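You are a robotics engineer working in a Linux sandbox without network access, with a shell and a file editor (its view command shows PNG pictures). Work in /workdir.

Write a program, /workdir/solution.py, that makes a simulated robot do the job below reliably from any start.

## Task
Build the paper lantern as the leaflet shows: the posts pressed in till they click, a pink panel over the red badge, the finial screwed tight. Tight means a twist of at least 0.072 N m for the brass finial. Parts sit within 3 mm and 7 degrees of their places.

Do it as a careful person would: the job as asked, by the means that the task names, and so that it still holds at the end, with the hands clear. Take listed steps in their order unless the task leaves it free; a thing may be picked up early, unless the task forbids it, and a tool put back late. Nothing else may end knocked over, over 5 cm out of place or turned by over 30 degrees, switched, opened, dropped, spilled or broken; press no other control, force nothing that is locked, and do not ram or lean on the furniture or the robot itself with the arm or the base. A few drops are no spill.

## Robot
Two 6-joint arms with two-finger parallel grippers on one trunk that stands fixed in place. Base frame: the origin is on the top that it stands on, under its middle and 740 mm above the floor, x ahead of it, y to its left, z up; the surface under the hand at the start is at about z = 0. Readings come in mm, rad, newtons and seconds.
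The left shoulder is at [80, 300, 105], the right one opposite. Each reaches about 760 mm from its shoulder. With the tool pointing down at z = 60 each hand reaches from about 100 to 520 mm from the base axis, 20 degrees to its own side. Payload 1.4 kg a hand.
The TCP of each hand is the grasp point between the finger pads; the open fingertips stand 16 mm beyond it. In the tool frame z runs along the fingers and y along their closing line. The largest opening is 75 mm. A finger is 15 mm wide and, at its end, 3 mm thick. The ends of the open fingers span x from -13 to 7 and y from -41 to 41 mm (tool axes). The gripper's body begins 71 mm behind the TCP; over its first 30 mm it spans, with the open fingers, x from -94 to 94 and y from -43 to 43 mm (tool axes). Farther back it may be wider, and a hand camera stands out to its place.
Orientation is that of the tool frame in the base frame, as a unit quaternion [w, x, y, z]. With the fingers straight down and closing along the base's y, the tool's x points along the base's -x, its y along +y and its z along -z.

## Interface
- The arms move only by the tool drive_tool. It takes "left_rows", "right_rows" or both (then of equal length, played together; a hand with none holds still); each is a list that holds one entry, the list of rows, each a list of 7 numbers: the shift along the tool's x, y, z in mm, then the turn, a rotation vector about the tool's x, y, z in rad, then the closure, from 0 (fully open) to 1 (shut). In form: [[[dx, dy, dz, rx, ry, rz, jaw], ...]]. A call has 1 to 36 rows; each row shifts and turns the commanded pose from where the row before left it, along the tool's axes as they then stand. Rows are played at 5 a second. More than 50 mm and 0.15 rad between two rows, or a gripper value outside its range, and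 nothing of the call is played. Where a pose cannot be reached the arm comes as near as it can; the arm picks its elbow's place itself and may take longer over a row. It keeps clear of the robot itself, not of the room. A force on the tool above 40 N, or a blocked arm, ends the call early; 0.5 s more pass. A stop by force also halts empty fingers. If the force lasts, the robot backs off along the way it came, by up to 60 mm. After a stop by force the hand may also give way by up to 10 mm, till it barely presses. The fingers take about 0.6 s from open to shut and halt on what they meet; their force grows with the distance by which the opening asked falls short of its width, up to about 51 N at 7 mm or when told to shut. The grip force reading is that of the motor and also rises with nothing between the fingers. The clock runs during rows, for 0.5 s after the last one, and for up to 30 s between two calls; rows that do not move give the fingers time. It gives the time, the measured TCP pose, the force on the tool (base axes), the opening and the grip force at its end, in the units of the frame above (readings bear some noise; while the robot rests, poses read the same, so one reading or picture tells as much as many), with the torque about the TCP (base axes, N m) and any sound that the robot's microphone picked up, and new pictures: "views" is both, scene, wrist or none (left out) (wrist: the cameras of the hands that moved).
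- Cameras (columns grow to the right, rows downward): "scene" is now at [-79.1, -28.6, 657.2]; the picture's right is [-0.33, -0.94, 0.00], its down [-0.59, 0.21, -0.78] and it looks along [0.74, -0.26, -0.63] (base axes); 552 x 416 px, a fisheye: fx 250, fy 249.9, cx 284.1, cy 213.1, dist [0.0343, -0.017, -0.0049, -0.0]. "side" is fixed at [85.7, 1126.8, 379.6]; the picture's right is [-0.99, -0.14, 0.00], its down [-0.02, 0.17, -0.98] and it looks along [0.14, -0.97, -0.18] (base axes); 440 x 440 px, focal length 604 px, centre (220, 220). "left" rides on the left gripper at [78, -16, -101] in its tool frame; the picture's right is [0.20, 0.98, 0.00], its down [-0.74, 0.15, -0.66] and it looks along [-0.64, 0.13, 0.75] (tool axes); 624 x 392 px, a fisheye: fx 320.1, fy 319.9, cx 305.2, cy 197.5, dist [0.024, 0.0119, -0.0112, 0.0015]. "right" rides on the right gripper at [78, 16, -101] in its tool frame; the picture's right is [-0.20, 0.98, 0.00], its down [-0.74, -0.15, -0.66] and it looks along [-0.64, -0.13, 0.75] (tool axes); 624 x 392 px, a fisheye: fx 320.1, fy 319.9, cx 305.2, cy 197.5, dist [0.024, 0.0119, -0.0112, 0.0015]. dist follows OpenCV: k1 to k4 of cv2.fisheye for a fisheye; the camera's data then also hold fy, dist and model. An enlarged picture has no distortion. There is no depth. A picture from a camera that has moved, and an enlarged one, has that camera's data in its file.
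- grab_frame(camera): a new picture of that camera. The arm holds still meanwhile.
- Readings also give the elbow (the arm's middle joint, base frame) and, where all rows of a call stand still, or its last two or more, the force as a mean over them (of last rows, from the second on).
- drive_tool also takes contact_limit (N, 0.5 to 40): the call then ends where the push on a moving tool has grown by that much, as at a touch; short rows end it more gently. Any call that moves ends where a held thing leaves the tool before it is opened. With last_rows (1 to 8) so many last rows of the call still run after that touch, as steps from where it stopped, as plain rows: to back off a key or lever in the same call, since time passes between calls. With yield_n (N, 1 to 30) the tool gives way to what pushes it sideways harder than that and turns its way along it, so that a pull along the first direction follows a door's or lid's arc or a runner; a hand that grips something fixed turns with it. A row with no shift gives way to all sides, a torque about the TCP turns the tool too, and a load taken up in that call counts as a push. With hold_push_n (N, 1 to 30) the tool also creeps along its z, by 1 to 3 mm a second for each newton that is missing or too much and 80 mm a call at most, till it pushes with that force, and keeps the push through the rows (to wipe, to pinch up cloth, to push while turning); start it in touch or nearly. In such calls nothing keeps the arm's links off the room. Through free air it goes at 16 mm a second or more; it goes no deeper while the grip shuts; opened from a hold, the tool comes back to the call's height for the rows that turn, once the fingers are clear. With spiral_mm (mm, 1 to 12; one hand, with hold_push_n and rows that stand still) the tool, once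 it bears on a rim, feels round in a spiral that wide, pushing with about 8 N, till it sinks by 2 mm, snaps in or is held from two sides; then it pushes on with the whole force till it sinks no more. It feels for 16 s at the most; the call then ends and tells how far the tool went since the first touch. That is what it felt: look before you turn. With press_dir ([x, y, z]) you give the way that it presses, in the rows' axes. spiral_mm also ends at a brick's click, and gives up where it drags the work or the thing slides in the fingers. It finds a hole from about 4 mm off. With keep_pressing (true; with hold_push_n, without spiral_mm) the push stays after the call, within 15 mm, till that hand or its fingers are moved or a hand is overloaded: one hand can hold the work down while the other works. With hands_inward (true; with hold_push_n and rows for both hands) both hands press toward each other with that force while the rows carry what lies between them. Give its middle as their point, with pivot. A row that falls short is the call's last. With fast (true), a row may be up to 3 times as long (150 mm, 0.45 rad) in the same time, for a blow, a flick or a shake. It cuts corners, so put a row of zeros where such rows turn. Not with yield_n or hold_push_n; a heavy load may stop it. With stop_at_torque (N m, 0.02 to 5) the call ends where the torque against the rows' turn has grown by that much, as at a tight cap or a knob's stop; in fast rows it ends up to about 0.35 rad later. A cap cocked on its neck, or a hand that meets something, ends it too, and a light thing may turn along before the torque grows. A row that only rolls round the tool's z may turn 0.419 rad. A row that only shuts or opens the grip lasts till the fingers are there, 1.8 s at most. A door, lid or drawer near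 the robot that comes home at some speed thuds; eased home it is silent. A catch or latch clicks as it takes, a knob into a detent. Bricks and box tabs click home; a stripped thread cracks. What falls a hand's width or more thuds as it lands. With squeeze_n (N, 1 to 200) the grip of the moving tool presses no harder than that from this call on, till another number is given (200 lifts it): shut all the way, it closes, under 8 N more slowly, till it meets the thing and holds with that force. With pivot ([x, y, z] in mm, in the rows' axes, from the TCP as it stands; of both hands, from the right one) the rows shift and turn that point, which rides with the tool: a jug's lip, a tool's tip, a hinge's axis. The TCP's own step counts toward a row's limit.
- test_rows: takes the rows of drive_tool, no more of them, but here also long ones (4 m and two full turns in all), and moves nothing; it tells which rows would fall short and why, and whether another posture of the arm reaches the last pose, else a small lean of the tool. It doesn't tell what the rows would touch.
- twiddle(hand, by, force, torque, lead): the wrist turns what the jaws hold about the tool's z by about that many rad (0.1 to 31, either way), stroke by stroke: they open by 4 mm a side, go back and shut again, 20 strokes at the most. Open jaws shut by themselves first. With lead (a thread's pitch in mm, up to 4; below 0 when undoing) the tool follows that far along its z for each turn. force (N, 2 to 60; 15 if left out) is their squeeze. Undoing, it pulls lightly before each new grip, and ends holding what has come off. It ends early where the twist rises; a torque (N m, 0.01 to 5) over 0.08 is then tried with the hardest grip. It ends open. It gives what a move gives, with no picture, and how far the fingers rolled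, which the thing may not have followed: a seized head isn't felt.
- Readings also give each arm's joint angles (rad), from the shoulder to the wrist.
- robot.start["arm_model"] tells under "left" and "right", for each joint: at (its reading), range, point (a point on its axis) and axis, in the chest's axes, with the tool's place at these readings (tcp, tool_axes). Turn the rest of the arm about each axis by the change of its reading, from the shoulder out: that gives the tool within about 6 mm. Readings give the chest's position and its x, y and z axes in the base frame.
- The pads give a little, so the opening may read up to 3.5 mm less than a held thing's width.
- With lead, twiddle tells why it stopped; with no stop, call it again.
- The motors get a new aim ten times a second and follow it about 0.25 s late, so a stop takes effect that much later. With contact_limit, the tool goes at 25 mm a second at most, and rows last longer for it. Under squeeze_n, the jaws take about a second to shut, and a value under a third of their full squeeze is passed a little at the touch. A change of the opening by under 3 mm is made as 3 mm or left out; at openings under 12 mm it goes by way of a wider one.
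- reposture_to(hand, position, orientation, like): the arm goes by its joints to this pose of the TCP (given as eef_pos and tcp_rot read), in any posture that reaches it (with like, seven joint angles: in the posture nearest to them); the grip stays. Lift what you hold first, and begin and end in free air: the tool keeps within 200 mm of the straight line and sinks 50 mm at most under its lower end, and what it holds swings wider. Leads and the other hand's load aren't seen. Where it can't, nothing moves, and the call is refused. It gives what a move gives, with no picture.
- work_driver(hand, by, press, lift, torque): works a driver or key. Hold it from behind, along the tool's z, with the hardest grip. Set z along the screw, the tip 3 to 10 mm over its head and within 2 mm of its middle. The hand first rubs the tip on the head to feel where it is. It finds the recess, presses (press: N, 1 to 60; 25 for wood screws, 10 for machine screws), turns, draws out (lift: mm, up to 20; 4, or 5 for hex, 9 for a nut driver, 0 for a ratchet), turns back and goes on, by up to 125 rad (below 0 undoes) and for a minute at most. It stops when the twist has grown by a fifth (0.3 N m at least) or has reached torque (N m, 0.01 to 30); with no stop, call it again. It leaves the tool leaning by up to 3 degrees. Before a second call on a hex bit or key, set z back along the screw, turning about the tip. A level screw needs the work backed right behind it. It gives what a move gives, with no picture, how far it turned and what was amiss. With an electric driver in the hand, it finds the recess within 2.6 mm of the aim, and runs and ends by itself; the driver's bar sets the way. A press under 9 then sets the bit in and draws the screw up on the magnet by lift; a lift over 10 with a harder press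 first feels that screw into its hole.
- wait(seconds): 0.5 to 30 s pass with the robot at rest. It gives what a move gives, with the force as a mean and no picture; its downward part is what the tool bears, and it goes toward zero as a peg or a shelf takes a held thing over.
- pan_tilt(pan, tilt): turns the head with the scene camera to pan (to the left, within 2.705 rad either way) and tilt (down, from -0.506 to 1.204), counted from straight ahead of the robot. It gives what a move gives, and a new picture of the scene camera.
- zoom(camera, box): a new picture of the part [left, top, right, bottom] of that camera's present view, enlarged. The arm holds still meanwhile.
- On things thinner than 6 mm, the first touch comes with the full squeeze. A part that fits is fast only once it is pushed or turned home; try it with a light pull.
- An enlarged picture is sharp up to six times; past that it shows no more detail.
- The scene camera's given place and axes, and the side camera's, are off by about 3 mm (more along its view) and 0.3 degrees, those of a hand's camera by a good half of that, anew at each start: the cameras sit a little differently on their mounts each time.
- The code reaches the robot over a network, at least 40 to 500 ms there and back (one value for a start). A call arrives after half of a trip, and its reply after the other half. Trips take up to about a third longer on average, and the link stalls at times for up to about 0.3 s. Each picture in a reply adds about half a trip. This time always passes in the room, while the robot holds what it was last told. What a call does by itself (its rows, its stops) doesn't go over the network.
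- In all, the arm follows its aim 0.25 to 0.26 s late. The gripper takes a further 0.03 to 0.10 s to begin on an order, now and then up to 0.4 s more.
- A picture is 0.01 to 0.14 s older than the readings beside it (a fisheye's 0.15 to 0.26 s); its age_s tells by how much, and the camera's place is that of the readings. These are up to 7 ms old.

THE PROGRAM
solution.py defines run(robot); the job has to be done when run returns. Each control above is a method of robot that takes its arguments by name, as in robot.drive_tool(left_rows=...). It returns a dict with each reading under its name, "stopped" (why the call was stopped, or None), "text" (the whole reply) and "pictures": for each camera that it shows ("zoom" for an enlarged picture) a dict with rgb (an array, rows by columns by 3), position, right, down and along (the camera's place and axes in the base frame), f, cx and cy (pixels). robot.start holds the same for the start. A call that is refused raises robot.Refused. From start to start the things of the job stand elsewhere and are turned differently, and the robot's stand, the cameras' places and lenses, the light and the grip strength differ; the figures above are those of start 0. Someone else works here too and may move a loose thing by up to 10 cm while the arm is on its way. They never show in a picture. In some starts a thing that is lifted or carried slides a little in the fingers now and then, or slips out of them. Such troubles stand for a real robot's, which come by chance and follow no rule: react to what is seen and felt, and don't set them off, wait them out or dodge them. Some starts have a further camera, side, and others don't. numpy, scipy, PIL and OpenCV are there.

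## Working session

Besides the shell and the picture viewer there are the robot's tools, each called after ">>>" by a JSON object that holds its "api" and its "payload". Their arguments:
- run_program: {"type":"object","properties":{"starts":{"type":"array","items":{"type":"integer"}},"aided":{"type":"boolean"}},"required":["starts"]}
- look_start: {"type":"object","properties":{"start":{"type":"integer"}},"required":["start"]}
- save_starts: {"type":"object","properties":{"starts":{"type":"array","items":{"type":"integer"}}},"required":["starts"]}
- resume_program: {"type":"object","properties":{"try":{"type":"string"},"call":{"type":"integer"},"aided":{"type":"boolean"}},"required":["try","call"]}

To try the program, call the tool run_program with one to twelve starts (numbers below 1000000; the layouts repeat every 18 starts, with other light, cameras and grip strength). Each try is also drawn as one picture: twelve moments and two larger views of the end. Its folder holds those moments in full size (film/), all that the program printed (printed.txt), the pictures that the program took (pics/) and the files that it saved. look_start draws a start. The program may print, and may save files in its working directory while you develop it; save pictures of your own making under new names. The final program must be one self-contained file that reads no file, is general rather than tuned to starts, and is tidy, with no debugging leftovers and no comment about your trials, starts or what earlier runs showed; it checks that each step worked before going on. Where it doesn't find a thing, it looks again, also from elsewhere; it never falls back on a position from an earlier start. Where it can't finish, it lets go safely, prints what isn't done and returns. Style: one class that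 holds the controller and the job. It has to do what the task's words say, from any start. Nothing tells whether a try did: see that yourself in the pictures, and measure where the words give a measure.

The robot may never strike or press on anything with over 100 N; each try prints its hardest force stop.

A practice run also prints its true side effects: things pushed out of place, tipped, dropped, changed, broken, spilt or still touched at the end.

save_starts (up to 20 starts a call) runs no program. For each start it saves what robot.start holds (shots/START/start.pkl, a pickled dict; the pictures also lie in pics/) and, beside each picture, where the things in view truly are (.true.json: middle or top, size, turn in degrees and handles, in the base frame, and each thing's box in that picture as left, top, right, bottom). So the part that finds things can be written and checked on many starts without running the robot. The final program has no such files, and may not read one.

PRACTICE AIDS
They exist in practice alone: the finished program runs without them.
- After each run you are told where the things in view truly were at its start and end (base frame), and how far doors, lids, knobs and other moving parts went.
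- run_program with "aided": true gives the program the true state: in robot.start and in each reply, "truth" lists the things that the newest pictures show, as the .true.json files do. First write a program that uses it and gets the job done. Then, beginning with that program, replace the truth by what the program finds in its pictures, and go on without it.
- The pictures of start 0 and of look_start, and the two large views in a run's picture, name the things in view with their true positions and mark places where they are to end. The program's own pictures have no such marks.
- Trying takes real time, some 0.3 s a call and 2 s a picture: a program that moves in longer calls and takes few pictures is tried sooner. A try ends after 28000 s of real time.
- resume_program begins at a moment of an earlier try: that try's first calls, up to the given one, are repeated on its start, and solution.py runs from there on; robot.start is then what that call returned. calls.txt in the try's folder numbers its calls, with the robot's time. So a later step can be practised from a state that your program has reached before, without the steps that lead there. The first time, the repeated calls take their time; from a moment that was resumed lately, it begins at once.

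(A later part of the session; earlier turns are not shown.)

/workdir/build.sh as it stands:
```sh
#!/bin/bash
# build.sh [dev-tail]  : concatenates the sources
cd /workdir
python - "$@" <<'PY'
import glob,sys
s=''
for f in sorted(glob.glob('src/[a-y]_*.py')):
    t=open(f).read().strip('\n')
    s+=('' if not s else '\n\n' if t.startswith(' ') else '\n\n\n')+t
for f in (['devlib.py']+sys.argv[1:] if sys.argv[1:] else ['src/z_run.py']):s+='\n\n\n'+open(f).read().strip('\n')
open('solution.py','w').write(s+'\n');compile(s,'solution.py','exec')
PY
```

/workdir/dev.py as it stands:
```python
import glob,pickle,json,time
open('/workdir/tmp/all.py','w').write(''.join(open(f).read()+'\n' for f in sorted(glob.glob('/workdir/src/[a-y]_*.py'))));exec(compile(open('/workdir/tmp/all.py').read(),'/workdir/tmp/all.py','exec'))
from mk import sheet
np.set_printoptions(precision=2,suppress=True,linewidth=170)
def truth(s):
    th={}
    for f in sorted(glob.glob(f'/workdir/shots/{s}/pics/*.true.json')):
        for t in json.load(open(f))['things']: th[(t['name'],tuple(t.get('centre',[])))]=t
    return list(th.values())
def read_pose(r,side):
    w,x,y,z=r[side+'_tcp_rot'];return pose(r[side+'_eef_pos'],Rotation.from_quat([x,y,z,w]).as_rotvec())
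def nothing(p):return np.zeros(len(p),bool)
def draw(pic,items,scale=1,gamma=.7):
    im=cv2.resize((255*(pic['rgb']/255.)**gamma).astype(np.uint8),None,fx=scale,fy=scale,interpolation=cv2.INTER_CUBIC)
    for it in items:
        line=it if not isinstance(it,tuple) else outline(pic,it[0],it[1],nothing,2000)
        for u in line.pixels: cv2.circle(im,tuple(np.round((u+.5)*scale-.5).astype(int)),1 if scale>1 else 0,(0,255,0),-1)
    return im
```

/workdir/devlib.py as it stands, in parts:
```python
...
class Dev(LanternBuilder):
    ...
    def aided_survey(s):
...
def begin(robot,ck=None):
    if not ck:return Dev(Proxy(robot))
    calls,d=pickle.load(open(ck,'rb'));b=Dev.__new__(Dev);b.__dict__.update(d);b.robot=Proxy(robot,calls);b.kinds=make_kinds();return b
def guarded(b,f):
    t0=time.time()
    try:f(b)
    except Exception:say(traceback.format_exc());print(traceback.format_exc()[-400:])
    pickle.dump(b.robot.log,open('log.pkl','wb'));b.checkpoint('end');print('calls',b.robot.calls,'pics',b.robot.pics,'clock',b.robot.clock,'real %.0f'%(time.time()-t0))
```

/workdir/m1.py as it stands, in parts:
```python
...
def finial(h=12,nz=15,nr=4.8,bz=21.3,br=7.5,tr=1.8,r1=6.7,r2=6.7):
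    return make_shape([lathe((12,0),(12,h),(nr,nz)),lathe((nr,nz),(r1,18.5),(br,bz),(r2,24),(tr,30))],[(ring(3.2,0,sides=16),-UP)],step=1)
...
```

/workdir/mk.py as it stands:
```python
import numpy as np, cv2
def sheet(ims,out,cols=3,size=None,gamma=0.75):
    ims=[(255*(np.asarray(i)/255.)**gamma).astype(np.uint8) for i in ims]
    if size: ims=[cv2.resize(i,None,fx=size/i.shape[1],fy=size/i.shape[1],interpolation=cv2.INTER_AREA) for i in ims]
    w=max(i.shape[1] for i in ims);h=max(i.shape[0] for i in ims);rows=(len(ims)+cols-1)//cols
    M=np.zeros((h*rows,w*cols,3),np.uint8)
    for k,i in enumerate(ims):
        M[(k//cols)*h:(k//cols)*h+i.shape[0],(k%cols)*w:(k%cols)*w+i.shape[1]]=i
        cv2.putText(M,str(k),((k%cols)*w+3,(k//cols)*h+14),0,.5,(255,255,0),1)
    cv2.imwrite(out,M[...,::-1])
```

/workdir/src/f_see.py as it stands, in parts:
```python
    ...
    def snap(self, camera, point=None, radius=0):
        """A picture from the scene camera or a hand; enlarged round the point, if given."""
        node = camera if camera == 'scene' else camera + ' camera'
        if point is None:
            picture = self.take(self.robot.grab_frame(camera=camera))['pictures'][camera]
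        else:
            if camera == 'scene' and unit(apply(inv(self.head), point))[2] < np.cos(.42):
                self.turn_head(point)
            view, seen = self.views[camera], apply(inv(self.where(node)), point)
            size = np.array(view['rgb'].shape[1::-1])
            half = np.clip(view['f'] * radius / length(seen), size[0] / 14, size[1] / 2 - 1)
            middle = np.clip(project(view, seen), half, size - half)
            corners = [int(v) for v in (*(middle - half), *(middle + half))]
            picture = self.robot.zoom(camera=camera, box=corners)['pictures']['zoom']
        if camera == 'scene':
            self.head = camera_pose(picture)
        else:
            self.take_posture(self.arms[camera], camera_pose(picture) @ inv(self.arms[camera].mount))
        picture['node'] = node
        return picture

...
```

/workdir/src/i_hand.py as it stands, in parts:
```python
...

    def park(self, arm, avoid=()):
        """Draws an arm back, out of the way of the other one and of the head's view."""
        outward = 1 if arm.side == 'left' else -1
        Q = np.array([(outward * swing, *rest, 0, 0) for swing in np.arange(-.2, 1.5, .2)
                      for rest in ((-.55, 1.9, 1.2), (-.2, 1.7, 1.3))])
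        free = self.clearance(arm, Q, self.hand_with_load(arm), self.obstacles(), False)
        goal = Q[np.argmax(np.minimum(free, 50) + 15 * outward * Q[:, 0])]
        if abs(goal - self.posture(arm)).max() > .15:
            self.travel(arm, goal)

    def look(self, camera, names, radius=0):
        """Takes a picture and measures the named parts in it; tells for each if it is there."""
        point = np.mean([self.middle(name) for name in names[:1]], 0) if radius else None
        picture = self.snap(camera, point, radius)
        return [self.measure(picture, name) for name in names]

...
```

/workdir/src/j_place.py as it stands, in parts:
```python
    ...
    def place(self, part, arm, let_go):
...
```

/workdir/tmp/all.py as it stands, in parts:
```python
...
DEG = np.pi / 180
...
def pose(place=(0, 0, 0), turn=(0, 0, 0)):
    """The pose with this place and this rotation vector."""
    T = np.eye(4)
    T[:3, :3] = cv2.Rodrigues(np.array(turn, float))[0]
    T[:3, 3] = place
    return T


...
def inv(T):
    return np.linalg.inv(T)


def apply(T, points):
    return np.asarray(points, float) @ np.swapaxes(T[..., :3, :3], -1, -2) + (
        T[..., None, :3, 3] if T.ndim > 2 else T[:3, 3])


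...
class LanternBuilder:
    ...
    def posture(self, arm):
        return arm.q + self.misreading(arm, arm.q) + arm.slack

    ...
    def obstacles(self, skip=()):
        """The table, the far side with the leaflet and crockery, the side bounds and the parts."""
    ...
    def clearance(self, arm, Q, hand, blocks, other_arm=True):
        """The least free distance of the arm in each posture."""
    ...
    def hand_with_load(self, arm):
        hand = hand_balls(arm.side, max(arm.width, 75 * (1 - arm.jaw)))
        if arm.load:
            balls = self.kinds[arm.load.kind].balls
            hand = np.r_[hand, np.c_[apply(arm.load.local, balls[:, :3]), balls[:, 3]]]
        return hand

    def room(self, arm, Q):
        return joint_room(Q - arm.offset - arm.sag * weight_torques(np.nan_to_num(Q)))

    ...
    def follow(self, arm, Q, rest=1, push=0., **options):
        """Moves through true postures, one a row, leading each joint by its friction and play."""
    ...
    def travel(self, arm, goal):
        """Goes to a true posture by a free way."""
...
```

View /workdir/tmp/a.png

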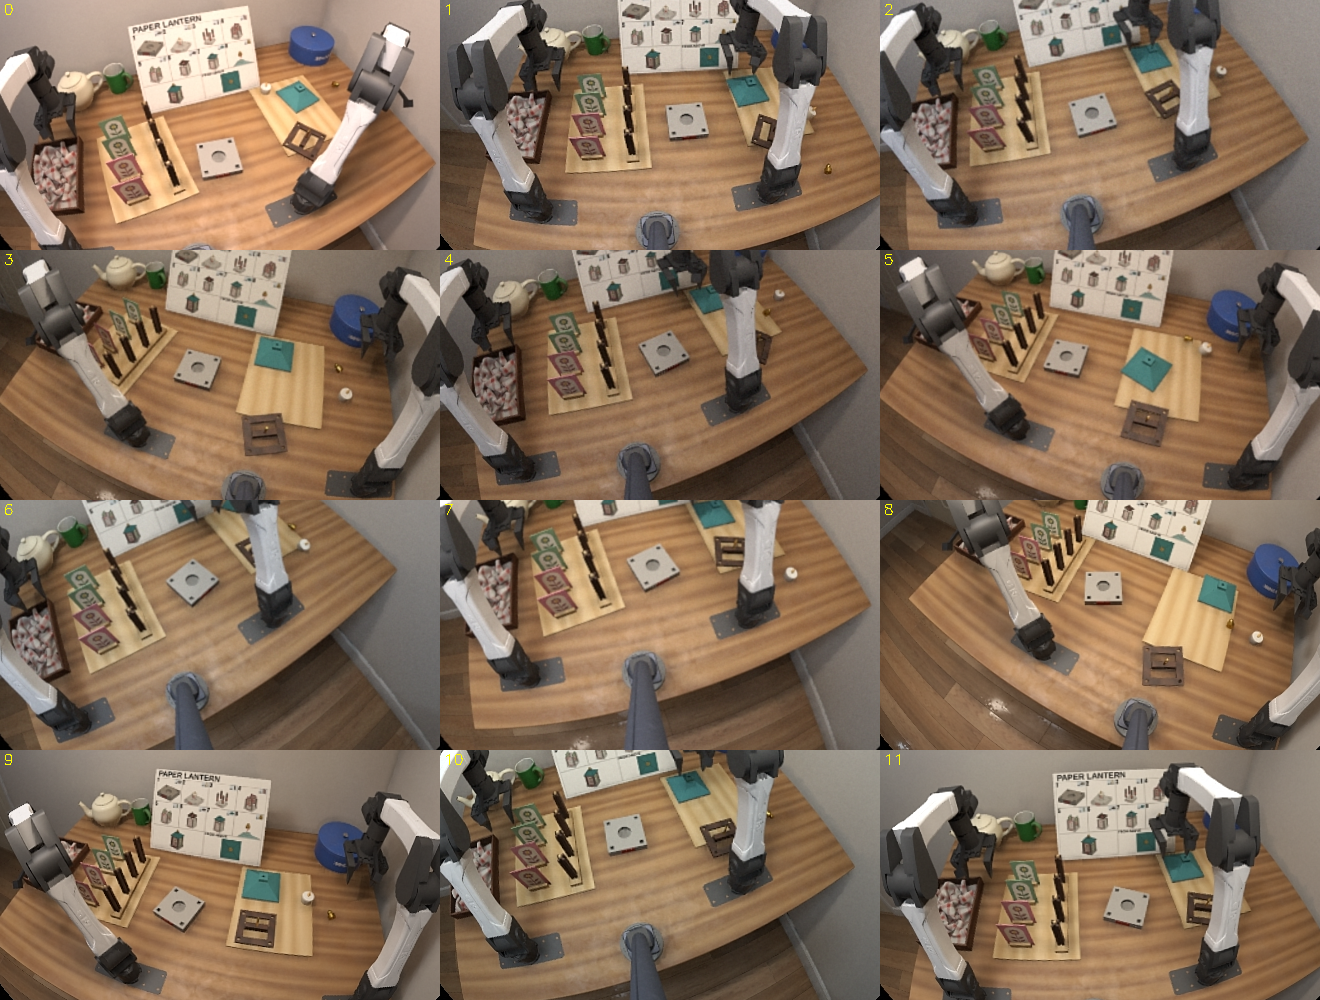

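View /workdir/tmp/b.png

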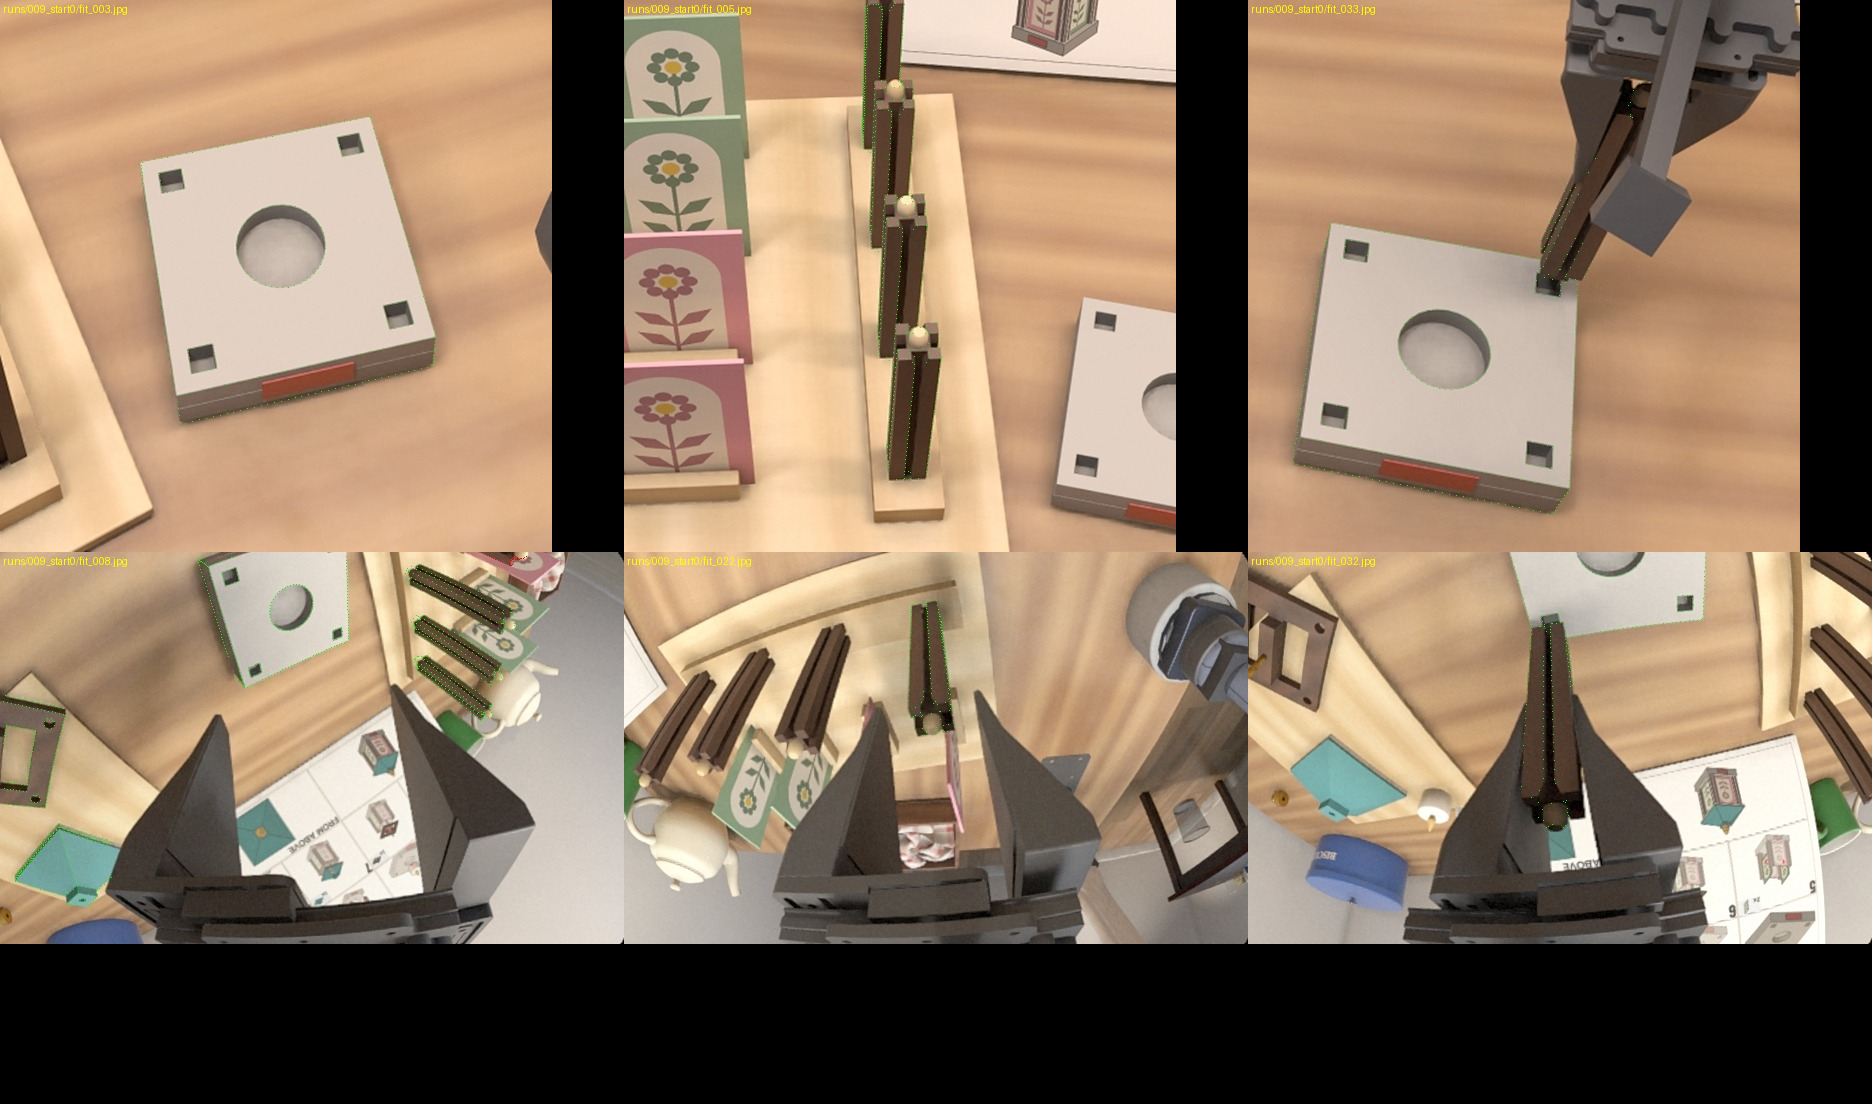

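```bash
cd /workdir; export OMP_NUM_THREADS=1
cat > t9.py <<'EOF'
exec(open('dev.py').read())
for s in range(18):
    th=truth(s);P=np.array([t['centre'][:2] for t in th if t['name']=='lantern post']);Q=np.array([t['centre'][:2] for t in th if t['name']=='lantern panel'])
    y=[t['yaw'] for t in th if t['name']=='lantern post'];T=pose((*P.mean(0),0),(0,0,(y[0]+90)*DEG))
    f=lambda A:apply(inv(T),np.c_[A[np.argsort(A[:,0])],np.zeros(len(A))])[:,:2].round().astype(int).ravel()
    bd=[(t['name'][:4],apply(inv(T),t['centre']).round(),t['size']) for t in th if 'post board' in t['name']]
    print(s,y[0],f(P),f(Q),[t['tilt'] for t in th if t['name']=='lantern panel'],bd)
EOF
python t9.py
python - <<'EOF'
s=open('/workdir/src/i_hand.py').read()
a=s.index("    def park");b=s.index("    def look")
s=s[:a]+'''    def park(self, arm, swing=1.4):
        """Draws an arm back and swings it outward, as near to this angle as there is room."""
        outward = 1 if arm.side == 'left' else -1
        Q = np.array([(outward * angle, *rest, 0, 0) for angle in np.arange(-.6, 1.5, .1)
                      for rest in ((-.55, 1.9, 1.2), (-.2, 1.7, 1.3))])
        free = self.clearance(arm, Q, self.hand_with_load(arm), self.obstacles(), False)
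        goal = Q[np.argmax(np.minimum(free, 35) - 12 * abs(outward * Q[:, 0] - swing))]
        if abs(goal - self.posture(arm)).max() > .15:
            self.travel(arm, goal)

'''+s[b:]
open('/workdir/src/i_hand.py','w').write(s)
s=open('/workdir/src/f_see.py').read()
s=s.replace("np.cos(.42)","np.cos(.5)")
open('/workdir/src/f_see.py','w').write(s)
EOF
cat > ex5.py <<'EOF'
import copy
def job(b):
    b.aided_survey();out=[]
    for a in b.arms.values():b.follow(a,b.posture(a)-np.linspace(0,.3,5)[1:,None]*[0,1,0,0,0,0],rest=0)
    for swing,ys in((1.4,(-500,-180,150,480)),(-.4,(-180,-500))):
        for a in b.arms.values():
            if swing>0 or a.side=='right':b.park(a,swing)
        for y in ys:
            p=b.snap('scene',np.array([290,y,30.]),270)
            out.append((p,{s:(a.q.copy(),a.width) for s,a in b.arms.items()}))
    pickle.dump(out,open('tiles.pkl','wb'))
def run(robot):guarded(begin(robot),job)
EOF
./build.sh ex5.py
```

```text
0 -82.0 [-105   -1  -35    0   35    0  105    1] [-104  111  -34  112   36  112  106  113] [2, 2, 2, 2] []
1 -89.0 [-105    0  -35   -1   35    0  105    1] [-103  112  -33  111   37  112  107  113] [2, 2, 2, 2] []
2 -92.0 [-105    0  -35    0   35    0  105    0] [-102  113  -32  112   38  111  107  112] [2, 2, 2, 2] []
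3 -102.0 [-105    0  -35    0   35    0  105    0] [-103  112  -34  112   37  112  107  112] [2, 2, 2, 2] [('post', array([-0., 72., 13.]), [240.0, 300.0, 26.0])]
4 -96.0 [-105    0  -35    0   35    0  105    0] [-104  111  -33  112   36  112  106  112] [2, 2, 2, 2] []
5 -89.0 [-105    0  -35    0   35    0  105    0] [-104  112  -34  113   36  112  106  112] [2, 2, 2, 2] []
6 -91.0 [-105    0  -35    0   35    0  105    0] [-104  112  -34  112   36  112  106  112] [2, 2, 2, 2] []
7 -84.0 [-105    0  -35    0   35    0  105    1] [-104  111  -34  112   36  112  106  113] [2, 2, 2, 2] []
8 -84.0 [-105    0  -35    0   35    0  105    0] [-102  113  -32  112   37  112  108  111] [2, 2, 2, 2] []
9 -88.0 [-105    1  -35    0   35    0  105   -1] [-103  113  -33  112   37  112  107  111] [2, 2, 2, 2] []
10 -92.0 [-105    1  -35    0   35   -1  105    0] [-103  112  -32  112   37  112  107  112] [2, 2, 4, 2] [('post', array([-1., 72., 13.]), [240.0, 300.0, 26.0])]
11 -93.0 [-105    0  -35    0   35    0  105    0] [-103  112  -33  112   37  112  107  112] [2, 2, 2, 2] []
12 -94.0 [-105    0  -35    0   35    0  105    0] [-103  113  -33  112   38  112  107  112] [2, 2, 2, 2] []
13 -80.0 [-105    0  -35    0   35    0  105   -1] [-102  113  -32  113   37  111  107  111] [2, 2, 2, 2] []
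14 -93.0 [-105   -1  -35    0   35    0  105    1] [-104  112  -34  111   36  112  106  112] [2, 2, 2, 2] []
15 -92.0 [-105   -1  -35    0   35    0  105    1] [-104  111  -34  112   36  112  106  113] [2, 2, 2, 2] []
16 -105.0 [-105    0  -35    0   35    0  105    0] [-103  112  -33  112   37  112  107  112] [2, 2, 2, 2] []
17 -90.0 [-105    1  -35    0   35    0  105    0] [-103  113  -33  112   37  112  107  112] [2, 2, 2, 2] [('post', array([ 0., 72., 13.]), [240.0, 300.0, 26.0])]
```

>>> {"api": "run_program", "payload": {"starts": [18,19,21,22,23,24,26,27,28,33], "aided": true}}

```text
start 18: the program ran to its end; ended at 22 s after 14 calls; force stops 0; side effects: none; picture: runs/011_start18/film.png
truly, at the start (base frame, mm): lantern base middle [268.0, -136.0, 13.0], turned -97.0 degrees; lantern panel middle [210.0, 110.0, 63.0], turned -82.0 degrees; lantern panel middle [349.0, 130.0, 63.0], turned -82.0 degrees; lantern panel middle [280.0, 120.0, 63.0], turned -82.0 degrees; lantern panel middle [418.0, 141.0, 63.0], turned -82.0 degrees; battery tea light middle [474.0, -384.0, 32.0], turned -89.0 degrees; top frame middle [232.0, -405.0, 39.0], turned -56.0 degrees; lantern roof middle [407.0, -483.0, 34.0], turned -170.0 degrees; lantern post middle [225.0, -1.0, 77.0], turned -82.0 degrees; lantern post middle [294.0, 9.0, 77.0], turned -82.0 degrees; lantern post middle [363.0, 19.0, 77.0], turned -82.0 degrees; lantern post middle [433.0, 30.0, 77.0], turned -82.0 degrees; brass finial middle [403.0, -665.0, 12.0], turned -108.0 degrees; tea towel middle [326.0, 367.0, 21.0], its own corners [[207.0, 438.0, 7.0], [207.0, 282.0, 19.0], [443.0, 296.0, 7.0], [443.0, 437.0, 7.0]], 32% lying open; linen tray middle [325.0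, 365.0, 20.0], turned -90.0 degrees; teapot lid middle [646.0, 297.0, 129.0], turned -70.0 degrees
truly, at the end (base frame, mm): lantern base middle [268.0, -136.0, 13.0], turned -97.0 degrees; lantern panel middle [210.0, 110.0, 63.0], turned -82.0 degrees; lantern panel middle [349.0, 130.0, 63.0], turned -82.0 degrees; lantern panel middle [280.0, 120.0, 63.0], turned -82.0 degrees; lantern panel middle [418.0, 141.0, 63.0], turned -82.0 degrees; battery tea light middle [474.0, -384.0, 32.0], turned -89.0 degrees; top frame middle [232.0, -405.0, 39.0], turned -56.0 degrees; lantern roof middle [407.0, -483.0, 34.0], turned -170.0 degrees; lantern post middle [225.0, -1.0, 77.0], turned -82.0 degrees; lantern post middle [294.0, 9.0, 77.0], turned -82.0 degrees; lantern post middle [363.0, 19.0, 77.0], turned -82.0 degrees; lantern post middle [433.0, 30.0, 77.0], turned -82.0 degrees; brass finial middle [403.0, -665.0, 12.0], turned -108.0 degrees; tea towel middle [326.0, 367.0, 21.0], its own corners [[207.0, 438.0, 7.0], [207.0, 282.0, 19.0], [443.0, 296.0, 7.0], [443.0, 437.0, 7.0]], 32% lying open; roof board middle [355.0, -450.0, 4.0], turned -90.0 degrees; linen tray middle [325.0, 365.0, 20.0], turned -90.0 degrees
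calls 14 pics 9 clock 22.1 real 23

start 19: the program ran to its end; ended at 21 s after 13 calls; force stops 0; side effects: none; picture: runs/011_start19/film.png
truly, at the start (base frame, mm): lantern base middle [309.0, -114.0, 13.0], turned -90.0 degrees; lantern panel middle [220.0, 161.0, 63.0], turned -89.0 degrees; lantern panel middle [360.0, 164.0, 63.0], turned -89.0 degrees; lantern panel middle [290.0, 162.0, 63.0], turned -89.0 degrees; lantern panel middle [430.0, 166.0, 63.0], turned -89.0 degrees; battery tea light middle [274.0, -531.0, 29.0], turned 160.0 degrees; top frame middle [230.0, -364.0, 39.0], turned 148.0 degrees; lantern roof middle [405.0, -341.0, 34.0], turned 95.0 degrees; lantern post middle [220.0, 49.0, 77.0], turned -89.0 degrees; lantern post middle [290.0, 50.0, 77.0], turned -89.0 degrees; lantern post middle [360.0, 52.0, 77.0], turned -89.0 degrees; lantern post middle [430.0, 54.0, 77.0], turned -89.0 degrees; brass finial middle [76.0, -508.0, 12.0], turned -29.0 degrees; roof board middle [355.0, -400.0, 4.0], turned -90.0 degrees; tea towel middle [326.0, 417.0, 21.0], its own corners [[207.0, 488.0, 7.0], [207.0, 332.0, 19.0], [443.0, 346.0, 7.0], [443.0, 487.0, 7.0]], 32% lying open; linen tray middle [325.0, 415.0, 20.0], turned -90.0 degrees
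truly, at the end (base frame, mm): lantern base middle [309.0, -114.0, 13.0], turned -90.0 degrees; lantern panel middle [220.0, 161.0, 63.0], turned -89.0 degrees; lantern panel middle [360.0, 164.0, 63.0], turned -89.0 degrees; lantern panel middle [290.0, 162.0, 63.0], turned -89.0 degrees; lantern panel middle [430.0, 166.0, 63.0], turned -89.0 degrees; battery tea light middle [274.0, -531.0, 29.0], turned 160.0 degrees; top frame middle [230.0, -364.0, 39.0], turned 148.0 degrees; lantern roof middle [405.0, -341.0, 34.0], turned 95.0 degrees; lantern post middle [220.0, 49.0, 77.0], turned -89.0 degrees; lantern post middle [290.0, 50.0, 77.0], turned -89.0 degrees; lantern post middle [360.0, 52.0, 77.0], turned -89.0 degrees; lantern post middle [430.0, 54.0, 77.0], turned -89.0 degrees; brass finial middle [76.0, -508.0, 12.0], turned -29.0 degrees; roof board middle [355.0, -400.0, 4.0], turned -90.0 degrees; tea towel middle [326.0, 417.0, 21.0], its own corners [[207.0, 488.0, 7.0], [207.0, 332.0, 19.0], [443.0, 346.0, 7.0], [443.0, 487.0, 7.0]], 32% lying open; linen tray middle [325.0, 415.0, 20.0], turned -90.0 degrees
calls 13 pics 8 clock 20.4 real 22

start 21: the program ran to its end; ended at 18 s after 14 calls; force stops 0; side effects: none; picture: runs/011_start21/film.png
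truly, at the start (base frame, mm): lantern base middle [307.0, 212.0, 13.0], turned -92.0 degrees; lantern panel middle [229.0, 543.0, 63.0], turned -102.0 degrees; lantern panel middle [366.0, 514.0, 63.0], turned -102.0 degrees; lantern panel middle [297.0, 529.0, 63.0], turned -102.0 degrees; lantern panel middle [434.0, 500.0, 63.0], turned -102.0 degrees; battery tea light middle [321.0, -237.0, 24.0], turned -76.0 degrees; top frame middle [159.0, -18.0, 36.0], turned -71.0 degrees; lantern roof middle [430.0, -5.0, 34.0], turned -90.0 degrees; lantern post middle [204.0, 434.0, 77.0], turned -102.0 degrees; lantern post middle [272.0, 420.0, 77.0], turned -102.0 degrees; lantern post middle [341.0, 405.0, 77.0], turned -102.0 degrees; lantern post middle [409.0, 391.0, 77.0], turned -102.0 degrees; brass finial middle [423.0, -215.0, 12.0], turned 34.0 degrees; post board middle [321.0, 483.0, 13.0], turned -102.0 degrees; tea towel middle [326.0, 767.0, 21.0], its own corners [[207.0, 838.0, 7.0], [207.0, 682.0, 19.0], [443.0, 696.0, 7.0], [443.0, 837.0, 7.0]], 32% lying open; linen tray middle [325.0, 765.0, 20.0], turned -90.0 degrees
truly, at the end (base frame, mm): lantern base middle [307.0, 212.0, 13.0], turned -92.0 degrees; lantern panel middle [229.0, 543.0, 63.0], turned -102.0 degrees; lantern panel middle [366.0, 514.0, 63.0], turned -102.0 degrees; lantern panel middle [297.0, 529.0, 63.0], turned -102.0 degrees; lantern panel middle [434.0, 500.0, 63.0], turned -102.0 degrees; battery tea light middle [321.0, -237.0, 24.0], turned -76.0 degrees; top frame middle [159.0, -18.0, 36.0], turned -71.0 degrees; lantern roof middle [430.0, -5.0, 34.0], turned -90.0 degrees; lantern post middle [204.0, 434.0, 77.0], turned -102.0 degrees; lantern post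 middle [272.0, 420.0, 77.0], turned -102.0 degrees; lantern post middle [341.0, 405.0, 77.0], turned -102.0 degrees; lantern post middle [409.0, 391.0, 77.0], turned -102.0 degrees; brass finial middle [423.0, -215.0, 12.0], turned 34.0 degrees; post board middle [321.0, 483.0, 13.0], turned -102.0 degrees; roof board middle [355.0, -50.0, 4.0], turned -90.0 degrees; tea towel middle [326.0, 767.0, 21.0], its own corners [[207.0, 838.0, 7.0], [207.0, 682.0, 19.0], [443.0, 696.0, 7.0], [443.0, 837.0, 7.0]], 32% lying open
calls 14 pics 9 clock 17.3 real 20

start 22: the program ran to its end; ended at 21 s after 13 calls; force stops 0; side effects: none; picture: runs/011_start22/film.png
truly, at the start (base frame, mm): lantern base middle [277.0, -168.0, 13.0], turned -82.0 degrees; lantern panel middle [234.0, 116.0, 63.0], turned -96.0 degrees; lantern panel middle [373.0, 102.0, 63.0], turned -96.0 degrees; lantern panel middle [304.0, 109.0, 63.0], turned -96.0 degrees; lantern panel middle [443.0, 95.0, 63.0], turned -96.0 degrees; battery tea light middle [349.0, -667.0, 24.0], turned -109.0 degrees; top frame middle [199.0, -443.0, 39.0], turned -47.0 degrees; lantern roof middle [430.0, -405.0, 34.0], turned -90.0 degrees; lantern post middle [221.0, 5.0, 77.0], turned -96.0 degrees; lantern post middle [291.0, -2.0, 77.0], turned -96.0 degrees; lantern post middle [360.0, -9.0, 77.0], turned -96.0 degrees; lantern post middle [430.0, -16.0, 77.0], turned -96.0 degrees; brass finial middle [293.0, -565.0, 20.0], turned -74.0 degrees; tea towel middle [326.0, 367.0, 21.0], its own corners [[207.0, 438.0, 7.0], [207.0, 282.0, 19.0], [443.0, 296.0, 7.0], [443.0, 437.0, 7.0]], 32% lying open; linen tray middle [325.0, 365.0, 20.0], turned -90.0 degrees; roof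 board middle [355.0, -450.0, 4.0], turned -90.0 degrees
truly, at the end (base frame, mm): lantern base middle [277.0, -168.0, 13.0], turned -82.0 degrees; lantern panel middle [234.0, 116.0, 63.0], turned -96.0 degrees; lantern panel middle [373.0, 102.0, 63.0], turned -96.0 degrees; lantern panel middle [304.0, 109.0, 63.0], turned -96.0 degrees; lantern panel middle [443.0, 95.0, 63.0], turned -96.0 degrees; battery tea light middle [349.0, -667.0, 24.0], turned -109.0 degrees; top frame middle [199.0, -443.0, 39.0], turned -47.0 degrees; lantern roof middle [430.0, -405.0, 34.0], turned -90.0 degrees; lantern post middle [221.0, 5.0, 77.0], turned -96.0 degrees; lantern post middle [291.0, -2.0, 77.0], turned -96.0 degrees; lantern post middle [360.0, -9.0, 77.0], turned -96.0 degrees; lantern post middle [430.0, -16.0, 77.0], turned -96.0 degrees; brass finial middle [293.0, -565.0, 20.0], turned -74.0 degrees; roof board middle [355.0, -450.0, 4.0], turned -90.0 degrees; tea towel middle [326.0, 367.0, 21.0], its own corners [[207.0, 438.0, 7.0], [207.0, 282.0, 19.0], [443.0, 296.0, 7.0], [443.0, 437.0, 7.0]], 32% lying open; linen tray middle [325.0, 365.0, 20.0], turned -90.0 degrees
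calls 13 pics 8 clock 20.3 real 24

start 23: the program ran to its end; ended at 23 s after 14 calls; force stops 0; side effects: none; picture: runs/011_start23/film.png
truly, at the start (base frame, mm): lantern base middle [317.0, 249.0, 13.0], turned -88.0 degrees; lantern panel middle [240.0, 504.0, 63.0], turned -89.0 degrees; lantern panel middle [380.0, 507.0, 63.0], turned -89.0 degrees; lantern panel middle [310.0, 506.0, 63.0], turned -89.0 degrees; lantern panel middle [450.0, 508.0, 63.0], turned -89.0 degrees; battery tea light middle [461.0, -183.0, 28.0], turned -59.0 degrees; top frame middle [170.0, -24.0, 36.0], turned -93.0 degrees; lantern roof middle [346.0, 1.0, 34.0], turned 157.0 degrees; lantern post middle [241.0, 392.0, 77.0], turned -89.0 degrees; lantern post middle [311.0, 393.0, 77.0], turned -89.0 degrees; lantern post middle [381.0, 395.0, 77.0], turned -89.0 degrees; lantern post middle [451.0, 396.0, 77.0], turned -89.0 degrees; brass finial middle [492.0, -121.0, 20.0], turned -132.0 degrees; tea towel middle [326.0, 767.0, 21.0], its own corners [[207.0, 838.0, 7.0], [207.0, 682.0, 19.0], [443.0, 696.0, 7.0], [443.0, 837.0, 7.0]], 32% lying open; linen tray middle [325.0, 765.0, 20.0], turned -90.0 degrees; lid middle [630.0, -290.0, 88.0], turned -86.0 degrees
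truly, at the end (base frame, mm): lantern base middle [317.0, 249.0, 13.0], turned -88.0 degrees; lantern panel middle [240.0, 504.0, 63.0], turned -89.0 degrees; lantern panel middle [380.0, 507.0, 63.0], turned -89.0 degrees; lantern panel middle [310.0, 506.0, 63.0], turned -89.0 degrees; lantern panel middle [450.0, 508.0, 63.0], turned -89.0 degrees; battery tea light middle [461.0, -183.0, 28.0], turned -59.0 degrees; top frame middle [170.0, -24.0, 36.0], turned -93.0 degrees; lantern roof middle [346.0, 1.0, 34.0], turned 157.0 degrees; lantern post middle [241.0, 392.0, 77.0], turned -89.0 degrees; lantern post middle [311.0, 393.0, 77.0], turned -89.0 degrees; lantern post middle [381.0, 395.0, 77.0], turned -89.0 degrees; lantern post middle [451.0, 396.0, 77.0], turned -89.0 degrees; brass finial middle [492.0, -121.0, 20.0], turned -132.0 degrees; roof board middle [355.0, -50.0, 4.0], turned -90.0 degrees; post board middle [344.0, 466.0, 13.0], turned -89.0 degrees; tea towel middle [326.0, 767.0, 21.0], its own corners [[207.0, 838.0, 7.0], [207.0, 682.0, 19.0], [443.0, 696.0, 7.0], [443.0, 837.0, 7.0]], 32% lying open
calls 14 pics 9 clock 21.4 real 25

start 24: the program ran to its end; ended at 22 s after 13 calls; force stops 0; side effects: none; picture: runs/011_start24/film.png
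truly, at the start (base frame, mm): lantern base middle [272.0, -164.0, 13.0], turned -75.0 degrees; lantern panel middle [213.0, 137.0, 63.0], turned -91.0 degrees; lantern panel middle [353.0, 135.0, 63.0], turned -91.0 degrees; lantern panel middle [283.0, 136.0, 63.0], turned -91.0 degrees; lantern panel middle [423.0, 134.0, 63.0], turned -91.0 degrees; battery tea light middle [194.0, -542.0, 29.0], turned -82.0 degrees; top frame middle [272.0, -405.0, 39.0], turned -90.0 degrees; lantern roof middle [492.0, -490.0, 34.0], turned 126.0 degrees; lantern post middle [210.0, 25.0, 77.0], turned -91.0 degrees; lantern post middle [280.0, 24.0, 77.0], turned -91.0 degrees; lantern post middle [350.0, 23.0, 77.0], turned -91.0 degrees; lantern post middle [420.0, 22.0, 77.0], turned -91.0 degrees; brass finial middle [287.0, -567.0, 20.0], turned 85.0 degrees; tea towel middle [326.0, 367.0, 21.0], its own corners [[207.0, 438.0, 7.0], [207.0, 282.0, 19.0], [443.0, 296.0, 7.0], [443.0, 437.0, 7.0]], 32% lying open; linen tray middle [325.0, 365.0, 20.0], turned -90.0 degrees; roof board middle [355.0, -450.0, 4.0], turned -90.0 degrees
truly, at the end (base frame, mm): lantern base middle [272.0, -164.0, 13.0], turned -75.0 degrees; lantern panel middle [213.0, 137.0, 63.0], turned -91.0 degrees; lantern panel middle [353.0, 135.0, 63.0], turned -91.0 degrees; lantern panel middle [283.0, 136.0, 63.0], turned -91.0 degrees; lantern panel middle [423.0, 134.0, 63.0], turned -91.0 degrees; battery tea light middle [194.0, -542.0, 29.0], turned -82.0 degrees; top frame middle [272.0, -405.0, 39.0], turned -90.0 degrees; lantern roof middle [492.0, -490.0, 34.0], turned 126.0 degrees; lantern post middle [210.0, 25.0, 77.0], turned -91.0 degrees; lantern post middle [280.0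, 24.0, 77.0], turned -91.0 degrees; lantern post middle [350.0, 23.0, 77.0], turned -91.0 degrees; lantern post middle [420.0, 22.0, 77.0], turned -91.0 degrees; brass finial middle [287.0, -567.0, 20.0], turned 85.0 degrees; tea towel middle [326.0, 367.0, 21.0], its own corners [[207.0, 438.0, 7.0], [207.0, 282.0, 19.0], [443.0, 296.0, 7.0], [443.0, 437.0, 7.0]], 32% lying open; linen tray middle [325.0, 365.0, 20.0], turned -90.0 degrees; roof board middle [355.0, -450.0, 4.0], turned -90.0 degrees
calls 13 pics 8 clock 21.0 real 25

start 26: the program ran to its end; ended at 19 s after 14 calls; force stops 0; side effects: none; picture: runs/011_start26/film.png
truly, at the start (base frame, mm): lantern base middle [313.0, 245.0, 13.0], turned -62.0 degrees; lantern panel middle [237.0, 507.0, 63.0], turned -84.0 degrees; lantern panel middle [376.0, 521.0, 63.0], turned -84.0 degrees; lantern panel middle [307.0, 514.0, 63.0], turned -84.0 degrees; lantern panel middle [446.0, 527.0, 63.0], turned -85.0 degrees; battery tea light middle [345.0, -254.0, 24.0], turned -9.0 degrees; top frame middle [159.0, -10.0, 36.0], turned -68.0 degrees; lantern roof middle [460.0, -99.0, 34.0], turned 90.0 degrees; lantern post middle [246.0, 395.0, 77.0], turned -84.0 degrees; lantern post middle [316.0, 402.0, 77.0], turned -85.0 degrees; lantern post middle [385.0, 409.0, 77.0], turned -84.0 degrees; lantern post middle [455.0, 416.0, 77.0], turned -84.0 degrees; brass finial middle [362.0, -160.0, 20.0], turned -3.0 degrees; tea towel middle [326.0, 767.0, 21.0], its own corners [[207.0, 838.0, 7.0], [207.0, 682.0, 19.0], [443.0, 696.0, 7.0], [443.0, 837.0, 7.0]], 32% lying open; linen tray middle [325.0, 765.0, 20.0], turned -90.0 degrees; lid middle [630.0, -290.0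, 88.0], turned -86.0 degrees
truly, at the end (base frame, mm): lantern base middle [313.0, 245.0, 13.0], turned -62.0 degrees; lantern panel middle [237.0, 507.0, 63.0], turned -84.0 degrees; lantern panel middle [376.0, 521.0, 63.0], turned -84.0 degrees; lantern panel middle [307.0, 514.0, 63.0], turned -84.0 degrees; lantern panel middle [446.0, 527.0, 63.0], turned -85.0 degrees; battery tea light middle [345.0, -254.0, 24.0], turned -9.0 degrees; top frame middle [159.0, -10.0, 36.0], turned -68.0 degrees; lantern roof middle [460.0, -99.0, 34.0], turned 90.0 degrees; lantern post middle [246.0, 395.0, 77.0], turned -84.0 degrees; lantern post middle [316.0, 402.0, 77.0], turned -85.0 degrees; lantern post middle [385.0, 409.0, 77.0], turned -84.0 degrees; lantern post middle [455.0, 416.0, 77.0], turned -84.0 degrees; brass finial middle [362.0, -160.0, 20.0], turned -3.0 degrees; roof board middle [355.0, -50.0, 4.0], turned -90.0 degrees; post board middle [344.0, 477.0, 13.0], turned -84.0 degrees; tea towel middle [326.0, 767.0, 21.0], its own corners [[207.0, 838.0, 7.0], [207.0, 682.0, 19.0], [443.0, 696.0, 7.0], [443.0, 837.0, 7.0]], 32% lying open
calls 14 pics 9 clock 18.6 real 21

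start 27: the program ran to its end; ended at 18 s after 14 calls; force stops 0; side effects: none; picture: runs/011_start27/film.png
truly, at the start (base frame, mm): lantern base middle [289.0, 228.0, 13.0], turned -109.0 degrees; lantern panel middle [226.0, 521.0, 63.0], turned -88.0 degrees; lantern panel middle [366.0, 525.0, 63.0], turned -88.0 degrees; lantern panel middle [296.0, 523.0, 63.0], turned -88.0 degrees; lantern panel middle [436.0, 527.0, 63.0], turned -88.0 degrees; battery tea light middle [393.0, -152.0, 32.0], turned -55.0 degrees; top frame middle [272.0, -5.0, 39.0], turned -90.0 degrees; lantern roof middle [430.0, -5.0, 34.0], turned -90.0 degrees; lantern post middle [228.0, 409.0, 77.0], turned -88.0 degrees; lantern post middle [298.0, 411.0, 77.0], turned -88.0 degrees; lantern post middle [368.0, 413.0, 77.0], turned -88.0 degrees; lantern post middle [438.0, 415.0, 77.0], turned -88.0 degrees; brass finial middle [347.0, -228.0, 12.0], turned 21.0 degrees; tea towel middle [326.0, 767.0, 21.0], its own corners [[207.0, 838.0, 7.0], [207.0, 682.0, 19.0], [443.0, 696.0, 7.0], [443.0, 837.0, 7.0]], 32% lying open; linen tray middle [325.0, 765.0, 20.0], turned -90.0 degrees; lid middle [630.0, -290.0, 88.0], turned -86.0 degrees
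truly, at the end (base frame, mm): lantern base middle [289.0, 228.0, 13.0], turned -109.0 degrees; lantern panel middle [226.0, 521.0, 63.0], turned -88.0 degrees; lantern panel middle [366.0, 525.0, 63.0], turned -88.0 degrees; lantern panel middle [296.0, 523.0, 63.0], turned -88.0 degrees; lantern panel middle [436.0, 527.0, 63.0], turned -88.0 degrees; battery tea light middle [393.0, -152.0, 32.0], turned -55.0 degrees; top frame middle [272.0, -5.0, 39.0], turned -90.0 degrees; lantern roof middle [430.0, -5.0, 34.0], turned -90.0 degrees; lantern post middle [228.0, 409.0, 77.0], turned -88.0 degrees; lantern post middle [298.0, 411.0, 77.0], turned -88.0 degrees; lantern post middle [368.0, 413.0, 77.0], turned -88.0 degrees; lantern post middle [438.0, 415.0, 77.0], turned -88.0 degrees; brass finial middle [347.0, -228.0, 12.0], turned 21.0 degrees; roof board middle [355.0, -50.0, 4.0], turned -90.0 degrees; post board middle [330.0, 484.0, 13.0], turned -88.0 degrees; tea towel middle [326.0, 767.0, 21.0], its own corners [[207.0, 838.0, 7.0], [207.0, 682.0, 19.0], [443.0, 696.0, 7.0], [443.0, 837.0, 7.0]], 32% lying open
calls 14 pics 9 clock 17.6 real 19

start 28: the program ran to its end; ended at 23 s after 14 calls; force stops 0; side effects: none; picture: runs/011_start28/film.png
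truly, at the start (base frame, mm): lantern base middle [316.0, -50.0, 13.0], turned -96.0 degrees; lantern panel middle [236.0, 231.0, 63.0], turned -92.0 degrees; lantern panel middle [376.0, 226.0, 63.0], turned -92.0 degrees; lantern panel middle [307.0, 229.0, 63.0], turned -92.0 degrees; lantern panel middle [446.0, 224.0, 63.0], turned -92.0 degrees; battery tea light middle [357.0, -490.0, 27.0], turned -178.0 degrees; top frame middle [206.0, -320.0, 39.0], turned 87.0 degrees; lantern roof middle [430.0, -305.0, 34.0], turned -90.0 degrees; lantern post middle [230.0, 120.0, 77.0], turned -92.0 degrees; lantern post middle [300.0, 117.0, 77.0], turned -92.0 degrees; lantern post middle [370.0, 114.0, 77.0], turned -92.0 degrees; lantern post middle [440.0, 112.0, 77.0], turned -92.0 degrees; brass finial middle [218.0, -511.0, 12.0], turned -150.0 degrees; roof board middle [355.0, -350.0, 4.0], turned -90.0 degrees; post board middle [337.0, 188.0, 13.0], turned -92.0 degrees; tea towel middle [326.0, 467.0, 21.0], its own corners [[207.0, 538.0, 7.0], [207.0, 382.0, 19.0], [443.0, 396.0, 7.0], [443.0, 537.0, 7.0]], 32% lying open
truly, at the end (base frame, mm): lantern base middle [316.0, -50.0, 13.0], turned -96.0 degrees; lantern panel middle [236.0, 231.0, 63.0], turned -92.0 degrees; lantern panel middle [376.0, 226.0, 63.0], turned -92.0 degrees; lantern panel middle [307.0, 229.0, 63.0], turned -92.0 degrees; lantern panel middle [446.0, 224.0, 63.0], turned -92.0 degrees; battery tea light middle [357.0, -490.0, 27.0], turned -178.0 degrees; top frame middle [206.0, -320.0, 39.0], turned 87.0 degrees; lantern roof middle [430.0, -305.0, 34.0], turned -90.0 degrees; lantern post middle [230.0, 120.0, 77.0], turned -92.0 degrees; lantern post middle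 [300.0, 117.0, 77.0], turned -92.0 degrees; lantern post middle [370.0, 114.0, 77.0], turned -92.0 degrees; lantern post middle [440.0, 112.0, 77.0], turned -92.0 degrees; brass finial middle [218.0, -511.0, 12.0], turned -150.0 degrees; tea towel middle [326.0, 467.0, 21.0], its own corners [[207.0, 538.0, 7.0], [207.0, 382.0, 19.0], [443.0, 396.0, 7.0], [443.0, 537.0, 7.0]], 32% lying open; roof board middle [355.0, -350.0, 4.0], turned -90.0 degrees; linen tray middle [325.0, 465.0, 20.0], turned -90.0 degrees
calls 14 pics 9 clock 22.1 real 23

start 33: the program ran to its end; ended at 25 s after 13 calls; force stops 0; side effects: none; picture: runs/011_start33/film.png
truly, at the start (base frame, mm): lantern base middle [303.0, -81.0, 13.0], turned -65.0 degrees; lantern panel middle [233.0, 200.0, 63.0], turned -92.0 degrees; lantern panel middle [373.0, 196.0, 63.0], turned -92.0 degrees; lantern panel middle [303.0, 198.0, 63.0], turned -92.0 degrees; lantern panel middle [443.0, 194.0, 63.0], turned -92.0 degrees; battery tea light middle [188.0, -472.0, 28.0], turned -19.0 degrees; top frame middle [192.0, -339.0, 38.0], turned 127.0 degrees; lantern roof middle [360.0, -375.0, 34.0], turned -66.0 degrees; lantern post middle [228.0, 88.0, 77.0], turned -92.0 degrees; lantern post middle [298.0, 86.0, 77.0], turned -92.0 degrees; lantern post middle [368.0, 84.0, 77.0], turned -92.0 degrees; lantern post middle [438.0, 82.0, 77.0], turned -92.0 degrees; brass finial middle [450.0, -498.0, 20.0], turned 148.0 degrees; roof board middle [355.0, -400.0, 4.0], turned -90.0 degrees; tea towel middle [326.0, 417.0, 21.0], its own corners [[207.0, 488.0, 7.0], [207.0, 332.0, 19.0], [443.0, 346.0, 7.0], [443.0, 487.0, 7.0]], 32% lying open; linen tray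 middle [325.0, 415.0, 20.0], turned -90.0 degrees
truly, at the end (base frame, mm): lantern base middle [303.0, -81.0, 13.0], turned -65.0 degrees; lantern panel middle [233.0, 200.0, 63.0], turned -92.0 degrees; lantern panel middle [373.0, 196.0, 63.0], turned -92.0 degrees; lantern panel middle [303.0, 198.0, 63.0], turned -92.0 degrees; lantern panel middle [443.0, 194.0, 63.0], turned -92.0 degrees; battery tea light middle [188.0, -472.0, 28.0], turned -19.0 degrees; top frame middle [192.0, -339.0, 38.0], turned 127.0 degrees; lantern roof middle [360.0, -375.0, 34.0], turned -66.0 degrees; lantern post middle [228.0, 88.0, 77.0], turned -92.0 degrees; lantern post middle [298.0, 86.0, 77.0], turned -92.0 degrees; lantern post middle [368.0, 84.0, 77.0], turned -92.0 degrees; lantern post middle [438.0, 82.0, 77.0], turned -92.0 degrees; brass finial middle [450.0, -498.0, 20.0], turned 148.0 degrees; roof board middle [355.0, -400.0, 4.0], turned -90.0 degrees; tea towel middle [326.0, 417.0, 21.0], its own corners [[207.0, 488.0, 7.0], [207.0, 332.0, 19.0], [443.0, 346.0, 7.0], [443.0, 487.0, 7.0]], 32% lying open; linen tray middle [325.0, 415.0, 20.0], turned -90.0 degrees
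calls 13 pics 8 clock 23.4 real 27
```

```bash
cd /workdir; export OMP_NUM_THREADS=1
cat > t10.py <<'EOF'
exec(open('dev.py').read())
ims=[]
for s in (19,21,24):
    ims+=[p['rgb'] for p,_ in pickle.load(open(f'runs/011_start{s}/tiles.pkl','rb'))][:5]
print([i.shape for i in ims][:5])
sheet(ims,'tmp/a.png',5,size=380,gamma=1)
EOF
python t10.py
```

```text
[(552, 552, 3), (552, 552, 3), (552, 552, 3), (552, 552, 3), (552, 552, 3)]
```

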